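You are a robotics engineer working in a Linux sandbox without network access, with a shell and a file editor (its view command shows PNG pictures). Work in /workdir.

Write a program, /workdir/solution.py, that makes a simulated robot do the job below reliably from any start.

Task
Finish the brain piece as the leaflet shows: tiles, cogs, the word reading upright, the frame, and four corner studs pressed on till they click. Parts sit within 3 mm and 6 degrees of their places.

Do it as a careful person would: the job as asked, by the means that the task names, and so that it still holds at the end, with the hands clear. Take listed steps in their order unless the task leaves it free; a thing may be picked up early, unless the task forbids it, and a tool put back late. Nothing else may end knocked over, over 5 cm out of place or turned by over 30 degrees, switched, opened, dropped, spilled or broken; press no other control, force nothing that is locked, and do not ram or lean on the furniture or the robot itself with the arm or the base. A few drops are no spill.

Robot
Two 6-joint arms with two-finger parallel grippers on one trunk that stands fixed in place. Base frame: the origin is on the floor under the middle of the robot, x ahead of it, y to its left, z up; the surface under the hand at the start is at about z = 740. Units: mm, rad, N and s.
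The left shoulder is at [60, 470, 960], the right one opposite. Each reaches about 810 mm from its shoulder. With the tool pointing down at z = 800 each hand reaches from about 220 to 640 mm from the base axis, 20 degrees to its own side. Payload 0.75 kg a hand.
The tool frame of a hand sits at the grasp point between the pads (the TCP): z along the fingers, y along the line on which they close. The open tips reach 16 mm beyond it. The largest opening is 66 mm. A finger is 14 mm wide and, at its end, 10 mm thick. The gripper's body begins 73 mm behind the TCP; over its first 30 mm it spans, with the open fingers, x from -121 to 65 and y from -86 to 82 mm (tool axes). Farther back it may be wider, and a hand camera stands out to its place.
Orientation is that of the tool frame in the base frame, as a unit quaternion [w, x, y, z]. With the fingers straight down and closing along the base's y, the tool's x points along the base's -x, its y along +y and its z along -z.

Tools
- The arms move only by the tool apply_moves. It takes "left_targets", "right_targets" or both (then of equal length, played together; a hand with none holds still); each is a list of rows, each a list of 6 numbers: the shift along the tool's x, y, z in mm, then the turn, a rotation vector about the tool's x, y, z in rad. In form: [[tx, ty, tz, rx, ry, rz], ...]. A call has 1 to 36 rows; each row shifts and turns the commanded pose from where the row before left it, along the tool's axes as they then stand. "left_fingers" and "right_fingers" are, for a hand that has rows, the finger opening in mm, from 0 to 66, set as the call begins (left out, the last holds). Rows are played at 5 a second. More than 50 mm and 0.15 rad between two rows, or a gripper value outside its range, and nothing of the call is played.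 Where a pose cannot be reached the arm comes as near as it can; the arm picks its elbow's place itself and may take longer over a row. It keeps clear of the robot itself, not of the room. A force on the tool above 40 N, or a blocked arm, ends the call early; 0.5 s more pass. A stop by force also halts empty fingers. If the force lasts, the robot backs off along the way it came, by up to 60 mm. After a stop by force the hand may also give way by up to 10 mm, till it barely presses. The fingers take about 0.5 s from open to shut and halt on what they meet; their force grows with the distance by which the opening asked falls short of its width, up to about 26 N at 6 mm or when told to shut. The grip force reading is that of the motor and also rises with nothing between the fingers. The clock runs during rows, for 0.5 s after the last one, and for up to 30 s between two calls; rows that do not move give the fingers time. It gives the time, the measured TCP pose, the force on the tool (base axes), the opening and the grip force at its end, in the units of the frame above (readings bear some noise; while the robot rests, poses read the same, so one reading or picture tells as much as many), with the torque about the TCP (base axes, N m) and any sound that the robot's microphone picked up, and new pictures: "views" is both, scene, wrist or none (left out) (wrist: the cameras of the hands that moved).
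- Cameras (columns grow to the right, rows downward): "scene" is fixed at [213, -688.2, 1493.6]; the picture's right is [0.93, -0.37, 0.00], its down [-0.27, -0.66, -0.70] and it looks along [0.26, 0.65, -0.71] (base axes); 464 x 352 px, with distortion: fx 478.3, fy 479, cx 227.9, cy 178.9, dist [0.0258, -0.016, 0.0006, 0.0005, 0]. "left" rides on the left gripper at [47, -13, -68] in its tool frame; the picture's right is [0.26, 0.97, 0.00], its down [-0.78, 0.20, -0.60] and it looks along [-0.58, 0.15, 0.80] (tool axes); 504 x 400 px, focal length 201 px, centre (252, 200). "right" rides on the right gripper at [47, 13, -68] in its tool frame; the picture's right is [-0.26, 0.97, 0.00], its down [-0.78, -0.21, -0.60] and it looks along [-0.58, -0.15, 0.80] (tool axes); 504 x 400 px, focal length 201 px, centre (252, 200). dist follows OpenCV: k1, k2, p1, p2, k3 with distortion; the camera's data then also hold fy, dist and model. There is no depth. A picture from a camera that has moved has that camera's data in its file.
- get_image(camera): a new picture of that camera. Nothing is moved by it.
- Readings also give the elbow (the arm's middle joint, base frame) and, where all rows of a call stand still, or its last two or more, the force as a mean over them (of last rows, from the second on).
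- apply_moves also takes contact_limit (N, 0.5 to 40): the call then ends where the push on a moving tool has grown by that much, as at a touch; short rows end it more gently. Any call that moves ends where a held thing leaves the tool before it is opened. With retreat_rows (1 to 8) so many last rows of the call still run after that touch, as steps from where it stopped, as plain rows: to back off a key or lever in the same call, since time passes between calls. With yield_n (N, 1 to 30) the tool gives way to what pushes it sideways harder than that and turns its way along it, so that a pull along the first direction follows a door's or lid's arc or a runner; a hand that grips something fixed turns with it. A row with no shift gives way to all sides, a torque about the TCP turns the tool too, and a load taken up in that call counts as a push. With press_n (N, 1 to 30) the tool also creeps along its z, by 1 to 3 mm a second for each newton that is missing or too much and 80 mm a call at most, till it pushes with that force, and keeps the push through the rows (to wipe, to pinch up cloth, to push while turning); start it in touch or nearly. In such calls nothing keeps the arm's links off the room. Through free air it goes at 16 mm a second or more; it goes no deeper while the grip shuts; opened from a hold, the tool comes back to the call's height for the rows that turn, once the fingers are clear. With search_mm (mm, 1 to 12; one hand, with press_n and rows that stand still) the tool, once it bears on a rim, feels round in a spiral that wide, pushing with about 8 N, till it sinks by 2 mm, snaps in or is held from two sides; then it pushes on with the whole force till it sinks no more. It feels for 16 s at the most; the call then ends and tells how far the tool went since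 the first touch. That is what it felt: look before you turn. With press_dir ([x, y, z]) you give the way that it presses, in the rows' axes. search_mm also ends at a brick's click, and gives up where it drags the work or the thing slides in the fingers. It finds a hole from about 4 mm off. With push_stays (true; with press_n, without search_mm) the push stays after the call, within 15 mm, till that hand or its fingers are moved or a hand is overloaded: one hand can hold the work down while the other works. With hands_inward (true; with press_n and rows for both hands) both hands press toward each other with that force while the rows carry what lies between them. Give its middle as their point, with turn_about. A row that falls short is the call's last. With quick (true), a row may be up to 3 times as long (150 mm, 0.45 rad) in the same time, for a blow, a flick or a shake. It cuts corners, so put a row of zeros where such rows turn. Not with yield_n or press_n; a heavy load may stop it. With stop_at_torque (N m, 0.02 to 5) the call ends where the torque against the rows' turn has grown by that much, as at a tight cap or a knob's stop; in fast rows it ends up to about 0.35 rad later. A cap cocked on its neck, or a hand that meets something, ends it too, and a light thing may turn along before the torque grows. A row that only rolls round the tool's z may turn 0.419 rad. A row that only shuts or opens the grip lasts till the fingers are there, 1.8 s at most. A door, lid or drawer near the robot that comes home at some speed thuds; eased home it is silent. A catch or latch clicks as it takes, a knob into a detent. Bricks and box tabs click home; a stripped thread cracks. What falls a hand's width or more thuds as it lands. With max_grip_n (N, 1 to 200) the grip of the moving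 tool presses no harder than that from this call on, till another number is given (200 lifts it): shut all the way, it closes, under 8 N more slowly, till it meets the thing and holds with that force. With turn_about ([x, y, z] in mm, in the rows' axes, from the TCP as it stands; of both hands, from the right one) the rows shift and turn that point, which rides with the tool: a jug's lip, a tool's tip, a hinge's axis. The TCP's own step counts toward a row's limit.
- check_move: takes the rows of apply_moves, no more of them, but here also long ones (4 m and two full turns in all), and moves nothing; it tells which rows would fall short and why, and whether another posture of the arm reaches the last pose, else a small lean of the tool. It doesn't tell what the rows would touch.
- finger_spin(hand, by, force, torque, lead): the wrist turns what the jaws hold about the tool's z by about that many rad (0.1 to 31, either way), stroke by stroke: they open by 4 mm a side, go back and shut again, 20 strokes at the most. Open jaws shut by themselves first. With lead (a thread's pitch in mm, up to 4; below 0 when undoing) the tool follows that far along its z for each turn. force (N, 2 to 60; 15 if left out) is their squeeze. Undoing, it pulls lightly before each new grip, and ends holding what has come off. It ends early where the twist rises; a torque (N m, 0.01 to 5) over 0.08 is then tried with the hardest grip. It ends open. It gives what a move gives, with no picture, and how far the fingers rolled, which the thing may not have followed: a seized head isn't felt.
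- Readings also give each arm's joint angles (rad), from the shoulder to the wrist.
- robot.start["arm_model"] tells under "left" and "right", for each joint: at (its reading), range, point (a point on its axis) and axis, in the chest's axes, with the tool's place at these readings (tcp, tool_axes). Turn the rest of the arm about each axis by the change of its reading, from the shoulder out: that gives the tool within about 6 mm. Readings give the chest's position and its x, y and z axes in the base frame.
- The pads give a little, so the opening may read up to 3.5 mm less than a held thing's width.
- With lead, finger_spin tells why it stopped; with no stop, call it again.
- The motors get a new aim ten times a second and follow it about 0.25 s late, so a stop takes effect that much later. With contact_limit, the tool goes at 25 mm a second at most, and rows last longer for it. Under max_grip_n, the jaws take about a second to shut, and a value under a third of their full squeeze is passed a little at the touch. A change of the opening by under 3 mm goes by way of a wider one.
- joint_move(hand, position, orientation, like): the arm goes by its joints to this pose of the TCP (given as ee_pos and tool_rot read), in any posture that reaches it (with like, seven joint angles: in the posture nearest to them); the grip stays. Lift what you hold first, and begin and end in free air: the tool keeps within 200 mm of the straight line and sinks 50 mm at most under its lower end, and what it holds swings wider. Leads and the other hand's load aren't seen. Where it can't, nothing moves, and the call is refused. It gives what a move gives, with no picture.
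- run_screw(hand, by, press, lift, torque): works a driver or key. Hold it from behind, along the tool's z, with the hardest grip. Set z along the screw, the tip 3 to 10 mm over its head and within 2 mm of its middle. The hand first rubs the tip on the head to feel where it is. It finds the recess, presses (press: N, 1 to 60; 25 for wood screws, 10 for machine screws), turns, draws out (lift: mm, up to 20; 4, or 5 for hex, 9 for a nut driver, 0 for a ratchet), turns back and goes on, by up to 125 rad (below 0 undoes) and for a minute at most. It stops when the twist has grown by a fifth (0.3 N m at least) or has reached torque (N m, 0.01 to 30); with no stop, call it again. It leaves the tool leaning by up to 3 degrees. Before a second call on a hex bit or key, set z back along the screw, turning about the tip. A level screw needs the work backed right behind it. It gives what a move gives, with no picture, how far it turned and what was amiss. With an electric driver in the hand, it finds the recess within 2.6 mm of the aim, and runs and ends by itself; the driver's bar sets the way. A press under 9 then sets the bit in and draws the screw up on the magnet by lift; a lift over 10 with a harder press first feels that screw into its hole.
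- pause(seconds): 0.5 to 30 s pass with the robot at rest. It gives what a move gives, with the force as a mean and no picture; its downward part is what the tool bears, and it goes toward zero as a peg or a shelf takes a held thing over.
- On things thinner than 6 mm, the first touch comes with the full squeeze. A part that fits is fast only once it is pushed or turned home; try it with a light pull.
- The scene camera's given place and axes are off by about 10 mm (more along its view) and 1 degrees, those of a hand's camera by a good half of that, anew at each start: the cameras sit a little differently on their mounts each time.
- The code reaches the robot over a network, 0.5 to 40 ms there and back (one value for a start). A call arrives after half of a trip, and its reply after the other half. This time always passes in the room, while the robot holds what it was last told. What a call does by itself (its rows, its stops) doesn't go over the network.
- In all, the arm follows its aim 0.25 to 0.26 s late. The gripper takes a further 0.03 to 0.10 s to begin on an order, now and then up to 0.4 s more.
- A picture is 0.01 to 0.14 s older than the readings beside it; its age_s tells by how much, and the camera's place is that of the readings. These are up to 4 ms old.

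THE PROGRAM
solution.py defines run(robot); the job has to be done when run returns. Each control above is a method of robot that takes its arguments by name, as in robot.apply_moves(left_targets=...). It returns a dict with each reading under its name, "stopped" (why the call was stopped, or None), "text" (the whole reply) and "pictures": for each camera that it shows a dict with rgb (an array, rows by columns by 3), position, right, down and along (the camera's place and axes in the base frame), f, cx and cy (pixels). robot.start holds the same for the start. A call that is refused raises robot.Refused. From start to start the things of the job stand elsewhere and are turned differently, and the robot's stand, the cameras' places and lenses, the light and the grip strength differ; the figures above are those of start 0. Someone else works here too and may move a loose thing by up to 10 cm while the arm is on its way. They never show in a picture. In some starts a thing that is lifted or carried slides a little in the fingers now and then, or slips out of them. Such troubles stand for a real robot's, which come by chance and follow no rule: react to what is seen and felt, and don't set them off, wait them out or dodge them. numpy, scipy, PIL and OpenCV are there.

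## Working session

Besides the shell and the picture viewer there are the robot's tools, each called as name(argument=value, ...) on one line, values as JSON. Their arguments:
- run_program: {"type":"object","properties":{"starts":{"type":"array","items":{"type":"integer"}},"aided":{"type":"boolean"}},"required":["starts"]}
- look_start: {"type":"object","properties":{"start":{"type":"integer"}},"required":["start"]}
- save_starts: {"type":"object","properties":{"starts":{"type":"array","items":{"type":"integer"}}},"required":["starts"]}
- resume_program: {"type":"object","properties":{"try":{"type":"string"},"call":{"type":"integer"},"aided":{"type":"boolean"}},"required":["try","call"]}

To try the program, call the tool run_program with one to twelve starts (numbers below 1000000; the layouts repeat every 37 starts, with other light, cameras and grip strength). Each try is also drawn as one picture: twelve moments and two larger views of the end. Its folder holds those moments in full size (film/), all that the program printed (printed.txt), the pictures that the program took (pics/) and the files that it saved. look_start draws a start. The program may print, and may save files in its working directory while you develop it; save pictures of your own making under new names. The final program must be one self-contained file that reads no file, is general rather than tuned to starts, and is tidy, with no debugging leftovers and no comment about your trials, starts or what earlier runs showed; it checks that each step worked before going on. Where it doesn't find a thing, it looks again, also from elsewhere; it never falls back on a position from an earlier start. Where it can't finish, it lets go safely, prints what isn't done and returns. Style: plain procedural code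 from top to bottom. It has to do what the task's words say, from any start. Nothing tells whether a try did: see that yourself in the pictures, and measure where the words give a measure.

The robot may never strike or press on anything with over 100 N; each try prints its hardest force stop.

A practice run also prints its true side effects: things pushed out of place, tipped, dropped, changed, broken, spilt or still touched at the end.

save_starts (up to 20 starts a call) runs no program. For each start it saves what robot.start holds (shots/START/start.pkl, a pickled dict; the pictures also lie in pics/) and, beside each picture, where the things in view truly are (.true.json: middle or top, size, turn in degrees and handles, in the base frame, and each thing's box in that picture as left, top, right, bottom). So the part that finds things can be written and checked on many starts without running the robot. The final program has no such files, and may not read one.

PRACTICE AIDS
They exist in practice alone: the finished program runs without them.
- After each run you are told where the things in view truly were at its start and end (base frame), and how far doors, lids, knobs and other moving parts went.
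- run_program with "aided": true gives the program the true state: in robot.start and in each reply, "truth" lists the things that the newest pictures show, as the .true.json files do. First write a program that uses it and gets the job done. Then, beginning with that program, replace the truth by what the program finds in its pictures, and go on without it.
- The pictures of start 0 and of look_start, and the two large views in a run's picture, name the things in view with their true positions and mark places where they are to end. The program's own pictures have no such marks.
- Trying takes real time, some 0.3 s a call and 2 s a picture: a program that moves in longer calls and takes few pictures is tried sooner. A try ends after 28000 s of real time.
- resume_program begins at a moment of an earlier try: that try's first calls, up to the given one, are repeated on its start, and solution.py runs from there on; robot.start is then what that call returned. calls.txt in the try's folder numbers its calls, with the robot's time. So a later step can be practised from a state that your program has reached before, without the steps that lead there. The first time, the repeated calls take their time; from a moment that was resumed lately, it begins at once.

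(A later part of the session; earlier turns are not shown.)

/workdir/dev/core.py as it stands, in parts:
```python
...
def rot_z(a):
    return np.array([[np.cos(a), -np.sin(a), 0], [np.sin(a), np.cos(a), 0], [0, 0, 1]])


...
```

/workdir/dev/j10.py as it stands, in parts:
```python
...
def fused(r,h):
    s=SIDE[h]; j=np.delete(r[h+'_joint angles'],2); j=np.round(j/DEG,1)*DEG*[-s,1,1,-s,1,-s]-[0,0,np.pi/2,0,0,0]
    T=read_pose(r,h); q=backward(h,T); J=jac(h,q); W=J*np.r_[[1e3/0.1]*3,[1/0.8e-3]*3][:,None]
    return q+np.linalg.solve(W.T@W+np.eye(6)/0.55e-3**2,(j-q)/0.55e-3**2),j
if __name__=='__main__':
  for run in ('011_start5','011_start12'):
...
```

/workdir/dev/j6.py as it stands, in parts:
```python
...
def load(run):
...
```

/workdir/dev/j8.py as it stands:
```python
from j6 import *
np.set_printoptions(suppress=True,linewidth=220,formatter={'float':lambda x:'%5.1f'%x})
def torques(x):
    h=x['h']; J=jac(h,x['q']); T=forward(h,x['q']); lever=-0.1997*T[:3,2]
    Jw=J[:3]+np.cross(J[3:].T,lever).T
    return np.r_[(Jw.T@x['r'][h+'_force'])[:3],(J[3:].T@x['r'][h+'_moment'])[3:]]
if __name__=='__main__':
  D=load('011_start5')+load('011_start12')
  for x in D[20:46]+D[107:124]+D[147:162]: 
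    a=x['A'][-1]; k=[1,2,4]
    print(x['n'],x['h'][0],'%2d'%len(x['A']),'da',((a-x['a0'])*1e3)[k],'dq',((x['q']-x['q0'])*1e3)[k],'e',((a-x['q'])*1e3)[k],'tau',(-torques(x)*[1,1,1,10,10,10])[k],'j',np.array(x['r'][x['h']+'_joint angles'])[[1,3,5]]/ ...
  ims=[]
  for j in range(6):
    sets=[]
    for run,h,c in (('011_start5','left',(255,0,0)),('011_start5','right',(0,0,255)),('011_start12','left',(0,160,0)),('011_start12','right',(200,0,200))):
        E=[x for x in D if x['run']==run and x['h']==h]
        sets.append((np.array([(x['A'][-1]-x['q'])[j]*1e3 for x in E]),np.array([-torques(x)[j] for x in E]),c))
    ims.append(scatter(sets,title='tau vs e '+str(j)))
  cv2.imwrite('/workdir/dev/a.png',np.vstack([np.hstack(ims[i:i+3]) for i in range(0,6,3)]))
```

View /workdir/dev/a.png

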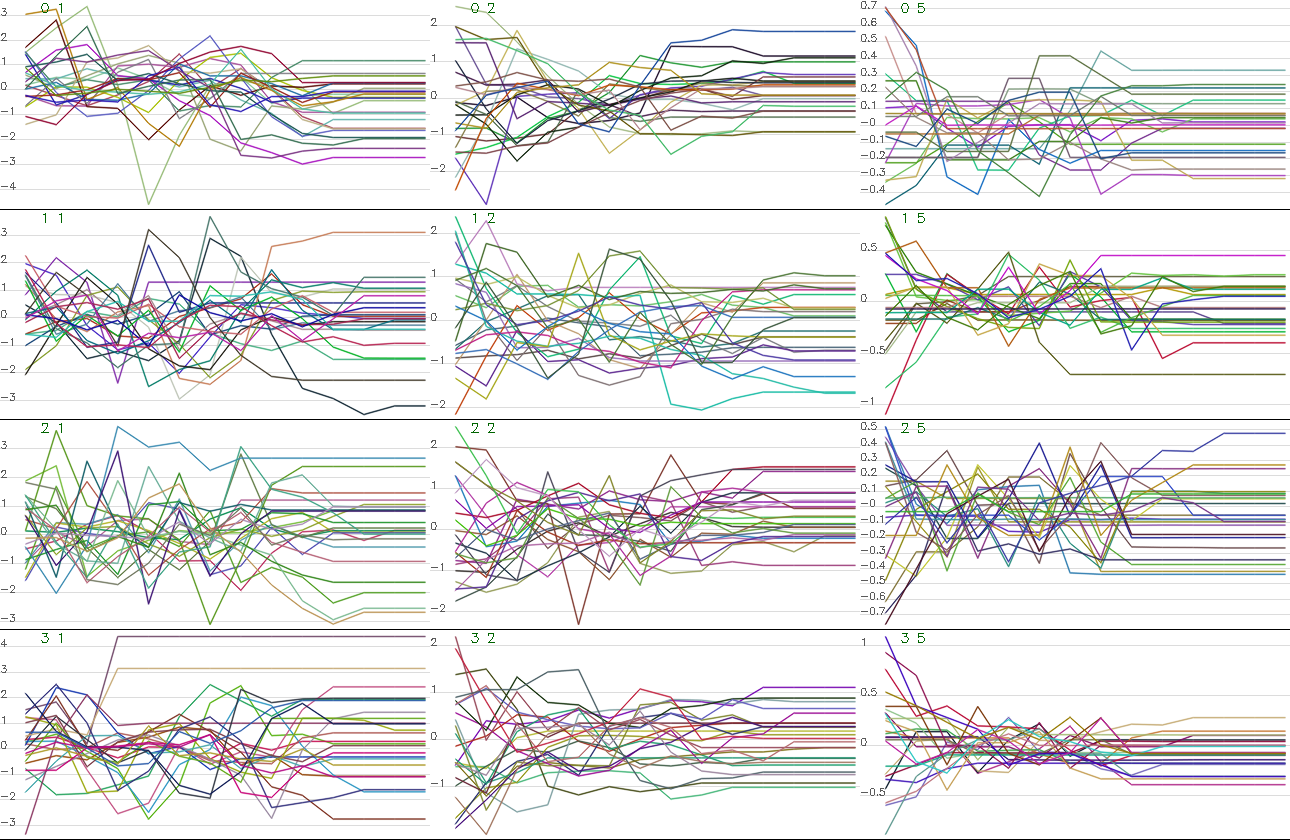

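```bash
cd /workdir; cat > dev/j14.py <<'E'
from j10 import *
np.set_printoptions(suppress=True,linewidth=220,formatter={'float':lambda x:'%5.1f'%x})
run=sys.argv[1]; D=load(run); R=pickle.load(open(f'/workdir/runs/{run}/res.pkl','rb'))
starts=[i for i,x in enumerate(D) if len(x['A'])>3 and i+1<len(D) and len(D[i+1]['A'])<=3]
print(len(starts),len(R))
bad=sorted(range(len(R)),key=lambda i:-abs(R[i][3][:,1]).max()*(R[i][1] in eval(sys.argv[2])))[:int(sys.argv[3])]
for i in bad:
    print(R[i][:3]); prev=None
    for x,o in zip(D[starts[i]:],R[i][3]):
        q=fused(x['r'],x['h'])[0]; a=x['A'][-1]; k=[1,2,4]; J=jac(x['h'],q); d=J@(a-x['a0'])*1e3; Rz=rot_z(-q[0])
        print(x['n'],'da',((a-x['a0'])*1e3)[k],'dq',((q-(q if prev is None else prev))*1e3)[k],'e',((a-q)*1e3)[k],'tau',(-torques(x)*[1,1,1,10,10,10])[k],'h,miss',o[:3],'d',Rz@d[:3],Rz@d[3:]); prev=q
E
cd dev; python3 j14.py 012_start5 '(1,3)' 3;  python3 j14.py 012_start12 '(2,3)' 3
```

```text
48 48
('left', 3, np.float64(594.0764446815137))
117 da [ -3.3 -47.1  53.1] dq [  0.0   0.0   0.0] e [  4.7   5.1  -0.8] tau [  2.6   1.7  -4.7] h,miss [ 22.4   1.5  -0.5] d [ -0.2   2.5  15.9] [ -3.9   4.3  -5.7]
118 da [ 25.7 -44.2  26.0] dq [ 21.4 -30.0  19.4] e [  9.0  -9.0   5.7] tau [  1.7  -0.9   4.1] h,miss [ 18.5   1.8  -0.6] d [  1.0  -0.2  -2.3] [ -3.4   7.3   4.3]
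119 da [ 16.8 -25.9  11.8] dq [ 35.7 -61.0  32.9] e [ -9.9  26.1 -15.3] tau [  2.6   0.0   2.9] h,miss [ 15.2   0.2   0.1] d [  0.8  -0.3  -2.3] [ -2.8   2.5   2.3]
120 da [ -0.6  18.0  -9.4] dq [  8.3  34.2 -21.6] e [-18.8   9.9  -3.1] tau [ -0.4   0.8  -4.1] h,miss [ -0.5   4.4   0.2] d [ -1.9  -0.0  -5.2] [ -0.0   8.0  -0.2]
('left', 1, np.float64(481.13948011336043))
133 da [-36.2 -27.1  78.1] dq [  0.0   0.0   0.0] e [  8.1   8.5  -5.3] tau [  3.0   2.1  -4.2] h,miss [ 24.4   0.5   1.0] d [ -2.0   1.5  24.3] [ -6.1  15.0   4.2]
134 da [  6.0 -12.0  -0.9] dq [  8.7  -3.9  -2.1] e [  5.4   0.4  -4.2] tau [  2.0  -0.1  -3.8] h,miss [ 21.1  -0.2   0.4] d [  3.3  -1.4   0.3] [  4.4  -5.1   5.5]
135 da [  3.7   2.0  -5.3] dq [  1.5  -0.2  -7.2] e [  7.6   2.6  -2.2] tau [  2.3   0.6  -4.7] h,miss [ 20.5  -1.5   0.8] d [ -0.1  -0.0  -2.3] [ -0.3   0.7   2.3]
136 da [  3.5   2.0  -0.4] dq [  4.4  -0.0  -1.6] e [  6.7   4.6  -1.0] tau [  2.6   0.6  -2.1] h,miss [ 18.4  -1.2   0.3] d [ -0.9   2.7  -2.3] [ -0.4   4.9   4.8]
137 da [  3.6   1.9  -1.4] dq [  3.2   0.3  -3.7] e [  7.1   6.2   1.3] tau [  2.3   1.3  -4.5] h,miss [ 16.7  -1.5  -0.0] d [ -0.8   0.3  -2.3] [ -0.3   4.0   0.2]
138 da [  3.5   1.9  -0.4] dq [  3.9   0.6   0.1] e [  6.7   7.5   0.8] tau [  2.0   0.9   1.2] h,miss [ 14.7  -0.8  -0.1] d [ -1.0  -0.1  -2.3] [ -0.4   4.9  -0.7]
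139 da [  1.6  14.9  -8.3] dq [  1.5  12.6  -5.2] e [  6.9   9.8  -2.4] tau [  2.5   1.9  -4.7] h,miss [ 10.5   2.9  -0.1] d [ -3.8  -2.1  -4.8] [  0.2   8.1  -4.0]
140 da [  6.1 -10.8 -10.6] dq [ 12.2  -5.4  -2.1] e [  0.8   4.4 -10.9] tau [  2.1  -1.7  -2.2] h,miss [  6.0   2.3   0.1] d [  5.0   0.1   0.2] [  1.3 -16.5  -8.8]
141 da [  4.2   1.6 -12.9] dq [  3.2  -1.0 -14.0] e [  1.8   7.0  -9.9] tau [  2.3   0.3  -4.4] h,miss [  4.8  -0.6  -0.4] d [  1.5   2.4  -2.3] [  0.8  -7.3   3.7]
142 da [  4.0   1.6  -5.5] dq [  1.0   0.2 -10.2] e [  4.7   8.3  -5.1] tau [  2.5   1.3  -4.3] h,miss [  4.6  -2.6  -0.8] d [  0.0   0.0  -2.3] [  0.0   0.0   0.0]
143 da [  4.0   1.6  -5.5] dq [  3.6   0.2  -4.7] e [  5.1   9.6  -5.9] tau [  2.4   1.2  -4.2] h,miss [  2.9  -2.9  -0.4] d [ -0.0   0.0  -2.3] [  0.0  -0.0   0.0]
144 da [  4.0   1.5  -5.4] dq [  3.0   0.8  -5.8] e [  6.1  10.3  -5.6] tau [  2.5   1.6  -4.4] h,miss [  1.3  -3.5  -0.7] d [ -0.0  -0.0  -2.3] [ -0.0   0.0  -0.0]
145 da [  2.8   1.0  -3.8] dq [  2.5   0.6  -1.4] e [  6.4  10.8  -8.0] tau [  2.5   1.5  -4.6] h,miss [ -0.1  -3.2  -0.7] d [ -0.0   0.0  -1.6] [  0.0  -0.0   0.0]
('right', 1, np.float64(493.47305353901095))
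312 da [-38.6 -14.9  60.9] dq [  0.0   0.0   0.0] e [  5.5  11.4 -11.6] tau [  2.9   1.3  -3.8] h,miss [ 22.7   1.2  -1.0] d [ -2.4   0.1  23.1] [ 12.5   7.3  -4.9]
313 da [  4.1   2.1  -8.9] dq [  3.1   5.1 -15.2] e [  6.6   8.4  -5.3] tau [  2.1   0.3  -0.7] h,miss [ 20.2  -0.0   0.0] d [  0.8  -0.9  -2.3] [  9.7  -1.2 -20.8]
314 da [  3.8   2.0  -5.1] dq [  0.6   2.2  -5.5] e [  9.7   8.2  -4.9] tau [  2.4   2.0  -4.1] h,miss [ 19.4  -0.5   1.1] d [ -0.0  -0.1  -2.3] [  3.8   0.8  -5.1]
315 da [  6.2 -12.3   2.9] dq [  9.9  -1.9   0.2] e [  6.0  -2.2  -2.2] tau [  2.4  -2.1   2.0] h,miss [ 15.0   0.2   0.0] d [  2.6   2.7   0.3] [ -0.4  -4.5  14.5]
316 da [  3.7   1.9  -6.5] dq [  5.3  -1.6   0.2] e [  4.5   1.3  -9.0] tau [  2.8  -1.2  -3.0] h,miss [ 12.8   0.5  -0.3] d [  0.2   0.3  -2.3] [ -0.1  -1.0   0.5]
317 da [  3.8   1.8  -7.5] dq [  2.4  -0.1 -14.1] e [  5.9   3.3  -2.3] tau [  1.8   1.1  -4.2] h,miss [ 11.8  -2.2  -0.9] d [  0.4   0.4  -2.3] [  1.2  -0.5  -9.5]
318 da [  3.4   1.8   2.1] dq [  1.8  -0.1  -2.2] e [  7.5   5.2   2.0] tau [  2.6   0.6   1.7] h,miss [ 10.9  -2.4  -1.1] d [ -1.3  -2.6  -2.3] [ -1.0   5.6   7.5]
319 da [  3.3   1.8   3.1] dq [  2.9  -0.0   2.2] e [  7.9   6.9   2.9] tau [  1.9   1.4   1.8] h,miss [  9.4  -1.5  -0.3] d [ -1.6  -0.9  -2.3] [  0.6   8.0  -0.8]
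320 da [  1.4  15.0  -5.5] dq [  1.5  10.9   0.3] e [  7.7  11.0  -2.8] tau [  2.2   1.5   1.4] h,miss [  5.5   2.6   0.4] d [ -4.2  -0.5  -4.9] [ -0.2  10.5   0.9]
321 da [  4.2   1.6 -14.1] dq [  5.6   1.2  -3.8] e [  6.3  11.5 -13.0] tau [  2.6   1.4  -3.8] h,miss [  2.5   2.8   0.2] d [  1.7  -0.2  -2.3] [ -1.0  -8.5   1.2]
322 da [  3.9   1.5  -5.3] dq [  6.1   0.2  -3.3] e [  4.1  12.8 -15.1] tau [  2.9   1.0  -4.4] h,miss [ -0.5   3.1   0.9] d [ -0.0  -0.0  -2.3] [ -0.0   0.0  -0.0]
48 48
('left', 2, np.float64(594.1448189417243))
60 da [-20.6  -9.1  31.9] dq [  0.0   0.0   0.0] e [-17.6  42.6 -21.2] tau [  1.9   1.4  -3.4] h,miss [ 19.0  -0.4  -0.6] d [ -1.7   1.3  14.8] [ -0.3   2.8  -1.8]
61 da [ 11.3 -27.2  11.2] dq [  7.7 -23.9  10.6] e [-14.0  39.3 -20.6] tau [  2.3   1.3  -3.3] h,miss [ 21.0  -2.0  -1.2] d [  1.3  -1.8   0.5] [ 16.9  -3.0  -6.3]
62 da [  6.6  -6.6   8.6] dq [  8.8 -13.0  14.4] e [-16.2  45.7 -26.4] tau [  2.4   1.0  -3.1] h,miss [ 18.9  -0.3   0.5] d [ -1.2  -1.2  -2.3] [ -0.3   7.3  -6.3]
63 da [ -1.3  19.2  -8.3] dq [  2.0  38.3 -21.4] e [-19.5  26.6 -13.2] tau [  0.5   1.0  -3.5] h,miss [  5.2   3.8  -0.1] d [ -2.0   2.9  -5.4] [  0.1   9.3   5.2]
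64 da [  2.1   3.5  -5.3] dq [  0.7   2.3  -6.7] e [-18.1  27.7 -11.8] tau [  0.6   1.2  -4.2] h,miss [  4.4   3.1  -0.4] d [  0.0   0.0  -2.3] [  0.0   0.0   0.0]
65 da [  2.2   3.3  -5.2] dq [  0.1   4.9  -4.0] e [-16.0  26.1 -13.0] tau [  1.2   0.9  -3.8] h,miss [  2.7   3.2  -0.2] d [  0.0  -0.0  -2.3] [ -0.0  -0.0  -0.0]
66 da [  2.3   3.2  -5.1] dq [ -0.4  -2.9  -2.1] e [-13.2  32.1 -16.0] tau [  1.7   0.8  -3.7] h,miss [  4.2   2.3  -0.3] d [  0.0  -0.0  -2.3] [ -0.0  -0.0  -0.0]
67 da [  2.2   3.3  -5.2] dq [  0.4  11.6 -10.0] e [-11.5  23.9 -11.2] tau [  1.1   1.2  -3.9] h,miss [  0.4   2.7  -0.3] d [ -0.0   0.0  -2.3] [  0.0   0.0   0.0]
('left', 3, np.float64(590.0741904024935))
104 da [  1.5 -63.1  77.8] dq [  0.0   0.0   0.0] e [-17.4  55.2 -30.4] tau [  2.9   1.7  -4.1] h,miss [ 25.1  -3.3  -0.8] d [ -2.0   1.3  18.0] [ 10.9  16.3  -0.1]
105 da [ -9.7  26.6 -15.5] dq [  0.2  33.7 -20.5] e [-27.3  48.1 -25.4] tau [  1.1   1.5  -3.8] h,miss [ 14.9   0.4  -1.1] d [ -1.7  -0.3  -2.3] [ -4.4   1.4  -1.7]
106 da [ -4.7  16.9 -17.1] dq [ -0.3  30.8 -26.5] e [-31.7  34.2 -16.0] tau [ -0.7   1.1  -3.1] h,miss [  5.9   2.1   0.4] d [  0.1  -0.5  -2.3] [ -5.2  -5.0  -1.5]
107 da [ -2.0  11.6 -17.2] dq [  0.0  -0.1  -5.4] e [-33.7  45.9 -27.9] tau [ -0.6   0.9  -3.5] h,miss [  5.9   0.9   0.1] d [  1.0   0.2  -2.3] [ -0.0  -7.6  -0.7]
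108 da [ -2.1  11.8 -14.6] dq [  0.4  17.2 -19.8] e [-36.2  40.5 -22.7] tau [ -1.5   0.9  -3.4] h,miss [  0.5   1.0   0.4] d [  0.4   0.0  -2.3] [  0.0  -4.9   0.1]
('left', 3, np.float64(594.1448189417243))
68 da [-29.7   5.9   7.5] dq [  0.0   0.0   0.0] e [-25.4  50.1 -25.6] tau [  1.0   0.7  -4.0] h,miss [ 17.7   0.5   0.1] d [  1.4   0.0  17.7] [-16.4 -15.2   7.1]
69 da [ -5.7  19.5 -17.9] dq [  0.3  13.7 -12.9] e [-31.4  55.8 -30.7] tau [  0.3   1.0  -4.0] h,miss [ 13.0   0.8  -0.9] d [  0.1   0.3  -2.3] [  2.5  -6.6  -3.4]
70 da [ -3.1  15.4 -16.2] dq [  0.0  11.6 -12.9] e [-34.6  59.6 -33.9] tau [ -0.0   0.9  -4.1] h,miss [  9.6   0.6  -0.7] d [  0.3  -0.4  -2.3] [ -1.4  -6.3  -3.2]
71 da [ -2.6  14.3 -14.9] dq [  0.3  32.7 -25.1] e [-37.6  41.2 -23.8] tau [ -2.0   0.6  -3.5] h,miss [ -0.5   3.2  -0.4] d [  0.1  -0.3  -2.3] [ -1.4  -5.2  -1.9]
```

```bash
cd /workdir; cat > dev/j15.py <<'E'
from j10 import *
import itertools
np.set_printoptions(suppress=True,linewidth=220,precision=3,formatter=None)
seqs=[]
for run in ('012_start5','012_start12'):
    D=load(run); R=pickle.load(open(f'/workdir/runs/{run}/res.pkl','rb'))
    starts=[i for i,x in enumerate(D) if len(x['A'])>3 and i+1<len(D) and len(D[i+1]['A'])<=3]
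    for i,r in zip(starts,R):
        if r[2]<575:
            s=D[i:i+len(r[3])]
            for x in s: x['f']=fused(x['r'],x['h'])[0]; x['t']=-torques(x); x['e']=x['A'][-1]-x['f']
            s[0]['J']=jac(s[0]['h'],s[len(s)//2]['f']); s[0]['m']=r[1]; seqs.append(s)
def sim(s,w,lam,tp,tr,ticks,comb,its=30):
    J=s[0]['J']; W=np.r_[1,1,1,w,w,w]; Jw=J*W[:,None]; G=np.eye(6)-J@Jw.T@np.linalg.inv(Jw@Jw.T+lam**2*np.eye(6))@np.diag(W)
    e=np.zeros(6); out=[]
    for x in s:
        A=np.vstack([x['a0'],x['A']])[-7:]
        for d in np.diff(A,axis=0)@J.T:
            for t in range(ticks):
                e=e+d/ticks
                for it in range(its):
                    ep,er=np.sqrt(e[:3]@e[:3]),np.sqrt(e[3:]@e[3:])
                    if (np.hypot(ep/tp,er/tr)<1 if comb else (ep<tp and er<tr)): break
                    e=G@e
        out.append(e)
    return np.array(out)@np.linalg.inv(J).T
def observed(s):
    out=[]
    for j,sg,lim in ((1,1,2.0),(4,-1,0.37)):
        k=[k for k in range(1,len(s)) if sg*(s[k]['f']-s[k-1]['f'])[j]>1.5e-3 and sg*s[k]['t'][j]>lim]
        if len(k)>2: out.append((j,k,np.array([s[i]['e'][j] for i in k])))
    return out
OB=[observed(s) for s in seqs]
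def score(p):
    X={1:[],4:[]};Y={1:[],4:[]}
    for s,ob in zip(seqs,OB):
        R=sim(s,*p)
        for j,k,e in ob: X[j]+=list(R[k,j]-R[k,j].mean()); Y[j]+=list(e-e.mean())
    return np.array([[np.corrcoef(X[j],Y[j])[0,1],np.std(X[j])*1e3,np.std(Y[j])*1e3,np.std(np.subtract(X[j],Y[j]))*1e3] for j in (4,1)]).ravel()
if __name__=='__main__':
    print(len(seqs)); res=[]
    for p in itertools.product((0.03,0.1,0.3,1),(0.01,0.03,0.1),(0.3e-3,1e-3,2e-3),(0.005,0.01,0.02),(1,2),(0,)):
        res.append((score(p),p))
    for r,p in sorted(res,key=lambda t:-np.nan_to_num(t[0][0]))[:10]: print(np.array(r),p)
    # linear regression of e4 changes on recent commands
    rows=[];y=[]
    for s,ob in zip(seqs,OB):
        J=s[0]['J']; Rz=rot_z(-s[0]['f'][0])
        d=np.array([np.r_[Rz@(J@(x['A'][-1]-x['a0']))[:3],Rz@(J@(x['A'][-1]-x['a0']))[3:]][[0,2,4]] for x in s])*1e3; d[0]=0; d=np.vstack([np.zeros((3,3)),d])
        for j,k,e in ob:
            if j==4 and s[0]['m']!=2:
                X=np.array([np.r_[d[i+3],d[i+2],d[i+1],d[i]] for i in k]); rows+=list(X-X.mean(0)); y+=list((e-e.mean())*1e3)
    c=np.linalg.lstsq(np.array(rows),y,rcond=None)[0]; print(c.reshape(-1,3),np.std(y),np.std(y-np.array(rows)@c))
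E
cd dev; time python3 j15.py 2>&1 | grep -v Warn | tail -20
```

```text
76
[0.253 2.57  3.305 3.638 0.233 1.106 1.804 1.884] (0.1, 0.1, 0.0003, 0.02, 2, 0)
[0.25  1.625 3.305 3.297 0.251 0.916 1.804 1.807] (0.1, 0.1, 0.0003, 0.005, 2, 0)
[0.247 1.53  3.305 3.281 0.228 1.038 1.804 1.865] (0.1, 0.1, 0.001, 0.005, 1, 0)
[0.247 1.586 3.305 3.294 0.234 1.001 1.804 1.847] (0.1, 0.1, 0.0003, 0.005, 1, 0)
[0.244 1.527 3.305 3.284 0.219 0.882 1.804 1.827] (0.03, 0.03, 0.0003, 0.005, 1, 0)
[0.244 1.527 3.305 3.284 0.219 0.882 1.804 1.827] (0.03, 0.03, 0.001, 0.005, 1, 0)
[0.244 1.636 3.305 3.31  0.241 0.927 1.804 1.819] (0.1, 0.1, 0.001, 0.005, 2, 0)
[0.244 0.546 3.305 3.215 0.22  0.396 1.804 1.76 ] (0.3, 0.1, 0.0003, 0.005, 2, 0)
[0.244 0.546 3.305 3.215 0.22  0.396 1.804 1.76 ] (0.3, 0.1, 0.0003, 0.01, 2, 0)
[0.244 0.546 3.305 3.215 0.22  0.396 1.804 1.76 ] (0.3, 0.1, 0.0003, 0.02, 2, 0)
[[ 0.511  0.739  0.558]
 [ 0.102 -0.094  0.101]
 [ 0.374 -0.06   0.103]
 [-0.011  0.011 -0.048]] 3.221937830206537 3.004051866460393
real	0m50.592s
user	0m47.987s
sys	0m0.252s
```

```bash
cd /workdir; cat > dev/j16.py <<'E'
import j15
from j15 import *
def sim2(s,tp,tr,ticks,mode,lag):
    J=s[0]['J']; e=np.zeros(6); out=[]
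    for x in s:
        A=np.vstack([x['a0'],x['A']])[-7:]
        for d in np.diff(A,axis=0)@J.T:
            for t in range(ticks):
                e=e+d/ticks
                for sl,tol in ((slice(0,3),tp),(slice(3,6),tr)):
                    n=np.linalg.norm(e[sl])
                    if n>tol: e[sl]*=0 if mode==0 else tol/n if mode==1 else 0.5
        out.append(e+lag*d)
    return np.array(out)@np.linalg.inv(J).T
j15.sim=sim2
res=[(score(p),p) for p in itertools.product((1e-5,1e-3),(0.003,0.005,0.0065,0.0087,0.01,0.015),(1,2),(0,1,2),(0,0.3))]
for r,p in sorted(res,key=lambda t:-np.nan_to_num(t[0][0]))[:8]: print(np.array(r),p)
np.set_printoptions(suppress=True,linewidth=220,formatter={'float':lambda x:'%5.1f'%x})
for s in [s for s in seqs if s[0]['m']==0][:5]:
    J=s[0]['J']; Rz=rot_z(-s[0]['f'][0]); prev=s[0]['f']
    for x in s:
        d=J@(x['A'][-1]-x['a0'])*1e3; k=[1,2,4]
        print(x['n'],'d',Rz@d[:3],Rz@d[3:],'dq',(x['f']-prev)*1e3,'e',x['e']*1e3,'tau',(x['t']*[1,1,1,10,10,10])[k]); prev=x['f']
E
cd dev; time python3 j16.py 2>&1 | grep -v Warn | tail -70
```

```text
[0.368 2.339 3.305 3.271 0.267 0.938 1.804 1.797] (1e-05, 0.003, 2, 1, 0.3)
[0.365 2.317 3.305 3.272 0.268 0.936 1.804 1.796] (1e-05, 0.003, 1, 1, 0.3)
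[0.361 2.204 3.305 3.244 0.25  0.928 1.804 1.811] (0.001, 0.003, 1, 1, 0.3)
[0.361 2.24  3.305 3.256 0.24  0.94  1.804 1.823] (0.001, 0.003, 2, 1, 0.3)
[0.335 1.969 3.305 3.231 0.199 0.906 1.804 1.851] (0.001, 0.003, 2, 2, 0.3)
[0.33  1.966 3.305 3.24  0.203 0.905 1.804 1.847] (1e-05, 0.003, 2, 2, 0.3)
[0.33  2.037 3.305 3.26  0.223 0.871 1.804 1.82 ] (1e-05, 0.003, 2, 1, 0)
[0.325 2.545 3.305 3.454 0.206 1.141 1.804 1.925] (0.001, 0.005, 2, 2, 0.3)
3 d [165.3 -151.1 -278.7] [ 13.6  48.5 270.8] dq [  0.0   0.0   0.0   0.0   0.0   0.0] e [  0.1   7.2  14.3   9.0 -10.8  -7.0] tau [  2.8   2.1  -4.3]
4 d [  0.1   1.5  -2.3] [  0.1  -0.0  -1.4] dq [  3.2   3.9   2.9  -0.1  -5.5   3.4] e [ -0.1   7.2  12.6   9.2 -10.3  -6.1] tau [  2.6   1.8  -4.3]
5 d [  0.4   0.3  -2.3] [  0.0  -0.0  -1.4] dq [  0.1   2.4   2.1   0.0  -5.1   0.0] e [  0.4   9.6  10.1   9.2  -9.6  -4.2] tau [  2.3   1.8  -4.4]
6 d [  0.3   0.3  -2.3] [  0.0  -0.0  -1.4] dq [  0.6   5.1   1.7  -0.1  -3.9   0.2] e [  0.3   9.0   8.3   9.4 -10.2  -2.5] tau [  2.8   1.3  -5.0]
7 d [  0.7   0.0  -2.3] [  0.0  -0.0  -1.4] dq [  0.1   4.5   0.4   0.0  -6.0   0.0] e [  0.3  10.3   5.7   9.4  -7.6  -1.1] tau [  2.9   1.6  -4.1]
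8 d [  0.4   0.0  -2.3] [  0.0  -0.0  -1.4] dq [  0.4   3.8   0.8   0.1  -6.1   0.1] e [ -0.1  11.2   4.6   9.3  -5.9   0.2] tau [  2.6   2.0  -4.4]
9 d [ -0.1  -0.1  -2.3] [  0.0  -0.0  -1.4] dq [ -0.1   5.4   0.3  -1.2  -4.9   2.6] e [ -0.2   8.9   6.9  10.6  -6.8  -1.3] tau [  2.6   0.8  -1.8]
10 d [ -0.2   0.1  -2.3] [  0.0  -0.0   0.1] dq [  0.5   6.3   0.1  -2.1  -0.4   8.4] e [ -0.6   5.5   9.9  12.7 -12.4  -9.5] tau [  2.9   0.9  -4.2]
11 d [  0.1   0.0  -2.3] [  0.0   0.0   0.0] dq [  0.1   1.4  -0.1  -0.1  -5.9  -0.6] e [ -0.7   7.9  11.6  12.8 -11.8  -9.0] tau [  2.9   2.0  -4.7]
12 d [  0.1   0.0  -2.3] [  0.0   0.0   0.0] dq [ -0.1   1.7   3.4  -0.1  -5.2  -0.0] e [ -0.5   9.9   9.7  12.8 -11.8  -9.0] tau [  2.3   1.8  -4.8]
13 d [  0.1   0.0  -2.3] [  0.0   0.0   0.0] dq [  0.3   6.2   0.1   0.2  -4.5   0.1] e [ -0.9   7.4  11.1  12.7 -12.5  -9.1] tau [  3.0   1.5  -4.5]
48 d [ 46.2 -171.3  21.6] [-19.7  -0.5 -1718.7] dq [  0.0   0.0   0.0   0.0   0.0   0.0] e [  2.5   0.1  23.5   0.3 -17.7   3.2] tau [  3.1   1.5  -4.4]
49 d [  0.1  -0.0  -2.3] [ -4.0  -4.9  -1.9] dq [  0.6   0.9   9.7  -0.8 -14.4   1.4] e [  3.3  -3.3  26.1  -3.0 -18.2   5.9] tau [  2.1   1.7  -4.5]
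50 d [ -0.1  -0.1  -2.3] [ -3.9   3.2  -2.0] dq [  1.1   0.7   2.2  -4.5  -5.2   1.8] e [  3.4   1.3  21.5  -2.5 -12.6   8.1] tau [  2.0   1.2  -1.8]
51 d [ -0.4   0.1  -2.3] [ -3.4   2.8  -2.0] dq [  1.8   2.6  -0.1  -2.1   0.1   3.1] e [  2.9   2.0  23.1  -3.8 -14.7   9.0] tau [  2.3   1.3  -2.7]
52 d [ -0.1  -0.4  -2.3] [ -0.0   0.0  -2.0] dq [  0.2   2.4   5.3   0.0  -5.6   7.1] e [  1.9   1.5  22.0  -3.8 -15.2   3.2] tau [  3.1   2.0  -4.3]
53 d [  0.3  -0.5  -2.3] [ -0.0  -0.0   2.3] dq [ -0.2   7.9   1.3   0.2  -1.6  -0.1] e [  1.2  -2.4  20.7  -4.0 -17.6   0.1] tau [  2.6  -0.4  -1.7]
54 d [  1.1  -0.4  -2.3] [ -3.9  -4.7   2.2] dq [  0.3   0.8   7.1  -2.0 -15.7   0.2] e [  1.6   0.0  15.2  -6.0 -11.3  -0.8] tau [  1.8   1.0  -4.3]
55 d [  0.1  -0.3  -2.3] [  0.0  -0.0   2.3] dq [ -0.0   4.6   0.1  -8.7  -0.0   0.1] e [  1.1  -1.5  17.1   2.7 -16.3  -3.7] tau [  2.3  -1.0  -1.1]
56 d [  0.1  -0.0  -2.3] [ -0.0   0.0  -0.0] dq [  0.5   1.6   0.0  -1.2  -5.2   0.3] e [  0.6  -0.3  19.4   3.9 -16.3  -3.9] tau [  2.9   0.8  -4.7]
57 d [  0.1  -0.0  -2.3] [ -0.0   0.0  -0.0] dq [  0.2   2.5   0.2  -0.5  -6.8   0.1] e [  0.4   0.1  21.5   4.3 -14.6  -3.9] tau [  2.9   1.6  -4.6]
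58 d [  0.0  -0.0  -1.3] [ -0.0   0.0  -0.0] dq [  0.4   1.8  -0.6   0.1  -2.2   0.1] e [  0.1  -0.1  23.3   4.2 -15.4  -4.0] tau [  2.8   1.8  -4.6]
121 d [-180.7 -11.0   3.4] [  6.8 -175.6 -1316.4] dq [  0.0   0.0   0.0   0.0   0.0   0.0] e [ -1.1  11.4   2.6  -0.9   0.3   1.4] tau [  2.5   1.8  -4.5]
122 d [  1.1  -1.1  -2.3] [  0.0   0.0  -3.5] dq [ -0.4   7.1  -0.1   0.2   0.6   0.3] e [ -2.9  11.7  -2.0  -1.5  -2.8   3.0] tau [  2.5  -0.0  -3.7]
123 d [  1.9  -1.0  -2.3] [  0.0   0.0  -2.3] dq [  0.2   9.1  -0.7  -2.2  -0.5   6.8] e [ -5.1  12.2 -10.0   0.5  -3.2  -3.2] tau [  2.6  -1.3  -4.5]
124 d [  2.4  -0.8  -2.3] [  1.2  -8.4  -0.0] dq [ -1.2  14.1 -13.5  -0.1  -1.8  -0.3] e [ -6.1   4.4   1.4   1.0 -14.2  -3.6] tau [  2.5  -1.5  -4.5]
125 d [  0.0  -0.4  -2.3] [  1.3  -7.2  -0.0] dq [ -1.8   0.6   0.5   0.3 -24.1   0.4] e [ -5.6   3.8  10.2   0.6  -6.8  -3.0] tau [  1.8   2.0  -4.6]
126 d [ -3.4  -0.1  -2.3] [  3.0   3.3   0.0] dq [ -1.9  -0.1  13.3   0.2  -9.3  -0.1] e [ -5.2  -0.5  13.2   3.4  -6.5  -4.7] tau [  1.5   1.7  -1.2]
127 d [ -1.3   0.5  -2.3] [  0.0  -0.0   0.0] dq [  0.1  -0.0   8.8   0.3  -5.6  -0.2] e [ -4.3  -0.4  13.3   1.9  -9.6  -1.8] tau [  1.5   2.0  -4.4]
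128 d [  0.2   0.3  -2.3] [ -0.0  -0.0   0.0] dq [ -0.0   0.0   5.3  -0.6  -8.3   2.0] e [ -3.6   4.0   8.7   1.8  -6.4  -2.0] tau [  1.9   1.9  -4.3]
129 d [  0.3   0.3  -2.3] [ -0.0  -0.0   0.0] dq [ -0.0   3.2   0.0  -0.7  -3.4   0.3] e [ -2.9   5.7   8.6   1.8  -7.6  -0.7] tau [  2.7   1.0  -4.8]
130 d [  0.2   0.3  -2.3] [ -0.0  -0.0  -0.0] dq [  0.1   3.0   0.3  -1.1  -3.1   1.0] e [ -2.4   7.2   9.1   2.1  -9.6  -0.0] tau [  2.6   1.4  -4.1]
131 d [  0.1  -0.0  -2.3] [ -0.0  -0.0  -0.0] dq [ -0.6   5.6  -0.1  -0.4  -8.6   1.8] e [ -1.8   5.6  10.6   1.8  -6.4  -0.7] tau [  2.8   2.0  -4.4]
132 d [  0.0  -0.0  -1.6] [ -0.0  -0.0  -0.0] dq [  0.8   0.0   3.0  -1.2  -2.3   1.8] e [ -2.6   8.5   8.5   2.6  -7.9  -1.8] tau [  2.4   2.0  -4.4]
167 d [ 11.6  68.4  21.9] [147.2 119.6 1298.5] dq [  0.0   0.0   0.0   0.0   0.0   0.0] e [ -0.5   7.1   3.8   4.9   0.0  -0.9] tau [  2.7   1.9  -4.0]
168 d [ -0.3  -0.7  -2.3] [  4.1  -4.4  -2.4] dq [ -0.0   3.7   0.3  -0.0  -4.8  -0.0] e [ -3.4   2.9  12.7   9.5  -8.2  -3.3] tau [  2.7   2.0  -4.3]
169 d [ -0.6  -0.7  -2.3] [  4.2  -4.4  -2.3] dq [ -0.6   2.2  13.4   3.6 -21.4  -1.2] e [ -5.8  -0.8  10.3  10.5  -0.7  -4.7] tau [  1.9   1.8  -4.0]
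170 d [ -0.5  -0.9  -2.3] [  0.0   0.0   0.0] dq [ -1.4   0.0   9.0   0.1  -6.7   1.5] e [ -6.2   1.0   6.3  10.4  -0.8  -8.0] tau [  1.9   1.9  -4.4]
171 d [  0.7  -0.4  -2.3] [  0.0   0.0   0.0] dq [ -0.5   1.0   1.1   0.1  -2.0   0.5] e [ -6.5   5.9   2.5  10.3  -2.1  -9.3] tau [  2.9   0.9  -4.7]
172 d [  0.8  -0.2  -2.3] [ -0.0   0.0   1.5] dq [ -2.9   7.2   0.6   5.0  -6.8  -5.8] e [ -4.1   4.8  -1.3   5.3   1.7  -5.5] tau [  2.4  -0.7   0.4]
173 d [  0.7   0.2  -2.3] [ -3.8  -3.7   0.0] dq [ -1.0   5.4  -0.1  -2.3  -1.9  -2.0] e [ -1.3   2.5   1.3   3.4  -5.7  -0.1] tau [  2.6  -0.7  -4.3]
174 d [  0.0   0.0  -2.3] [  0.0  -0.0   0.0] dq [  0.4   3.0   0.1  -0.0  -3.8   0.1] e [ -1.6   3.0   2.9   3.4  -7.2  -0.2] tau [  2.3  -0.4  -4.4]
175 d [  0.0   0.0  -2.3] [  0.0  -0.0   0.0] dq [  0.1   2.1  -0.5   0.2  -7.2   0.0] e [ -1.8   4.4   5.1   3.3  -5.3  -0.3] tau [  2.8   1.0  -4.2]
176 d [  0.0   0.0  -2.3] [  0.0  -0.0   0.0] dq [ -0.2   6.0  -0.6  -0.1  -5.3  -0.1] e [ -1.6   2.0   7.3   3.4  -5.2  -0.3] tau [  2.4   0.9  -4.2]
210 d [-32.5 -75.9  22.2] [  3.8   6.6 -1482.4] dq [  0.0   0.0   0.0   0.0   0.0   0.0] e [ -3.3   8.4   2.8   1.7  -2.4  -4.6] tau [  2.5   1.7  -4.4]
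211 d [  0.4  -1.4  -2.3] [  6.8   0.5   3.1] dq [  0.5   3.8   0.6   5.3  -6.1  -5.1] e [ -9.4  10.0   0.9   4.1   0.2 -12.0] tau [  2.4   1.8  -4.4]
212 d [  0.0  -2.2  -2.3] [ -0.1  -0.0   1.6] dq [ -6.7   4.2   4.5   1.5  -7.5  -6.0] e [ -7.2   9.7  -2.0   2.6   2.3 -12.2] tau [  2.8   1.4  -4.1]
213 d [  0.4   0.0  -2.3] [ -0.0  -0.0   1.6] dq [ -0.1   5.9   0.8  -0.1  -3.1  -7.1] e [ -7.0   8.8  -3.4   2.6   0.9  -6.6] tau [  2.3  -0.3  -0.9]
214 d [  0.8   0.1  -2.3] [  0.0   0.0  -2.8] dq [ -0.1   5.8  -0.6  -0.0  -0.8  -0.0] e [ -6.8   9.2  -5.3   2.7  -1.9  -3.7] tau [  2.3  -0.0  -4.3]
215 d [  1.0   0.1  -2.3] [  4.1  -3.1  -2.8] dq [ -1.0   8.2  -1.5   6.0  -4.8   0.2] e [ -7.3   6.0  -4.2   1.5  -4.8  -5.0] tau [  2.4  -1.5  -4.3]
216 d [  0.8  -0.4  -2.3] [ -2.6  -3.5  -0.0] dq [ -1.1   1.0  -0.2  -0.3 -14.1   0.0] e [ -5.9   8.9  -2.6  -1.1   0.4  -3.5] tau [  2.7   0.9  -4.7]
217 d [ -1.5   0.1  -2.3] [ -0.0   0.0  -0.0] dq [  0.2   0.2   3.4  -1.6  -8.5   0.3] e [ -6.0   8.1   3.9   0.6  -0.4  -3.8] tau [  2.9   2.3  -4.2]
218 d [ -1.7   0.2  -2.3] [  3.0   4.0   0.1] dq [ -0.2   0.2  10.3   0.2  -8.8   0.4] e [ -6.7   8.9   0.5   3.8   4.6  -6.8] tau [  2.4   2.0  -4.2]
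219 d [  0.0   0.0  -2.3] [  0.0  -0.0   0.0] dq [ -0.2   2.3   3.3  -0.4  -7.4  -0.5] e [ -6.5  10.6  -1.2   4.2   6.5  -6.4] tau [  2.6   1.9  -4.3]
220 d [  0.1   0.0  -2.3] [  0.0  -0.0   0.0] dq [ -0.7   3.9   0.8   0.4  -3.0   0.2] e [ -5.9  10.6  -0.5   3.9   4.0  -6.7] tau [  2.3   1.3  -4.6]
221 d [  0.0   0.0  -1.3] [  0.0  -0.0   0.0] dq [  0.1  -0.2   4.2   0.0  -5.0   0.0] e [ -6.0  13.1  -3.9   3.9   6.0  -6.8] tau [  2.7   2.2  -4.4]
real	0m30.030s
user	0m30.020s
sys	0m0.169s
```

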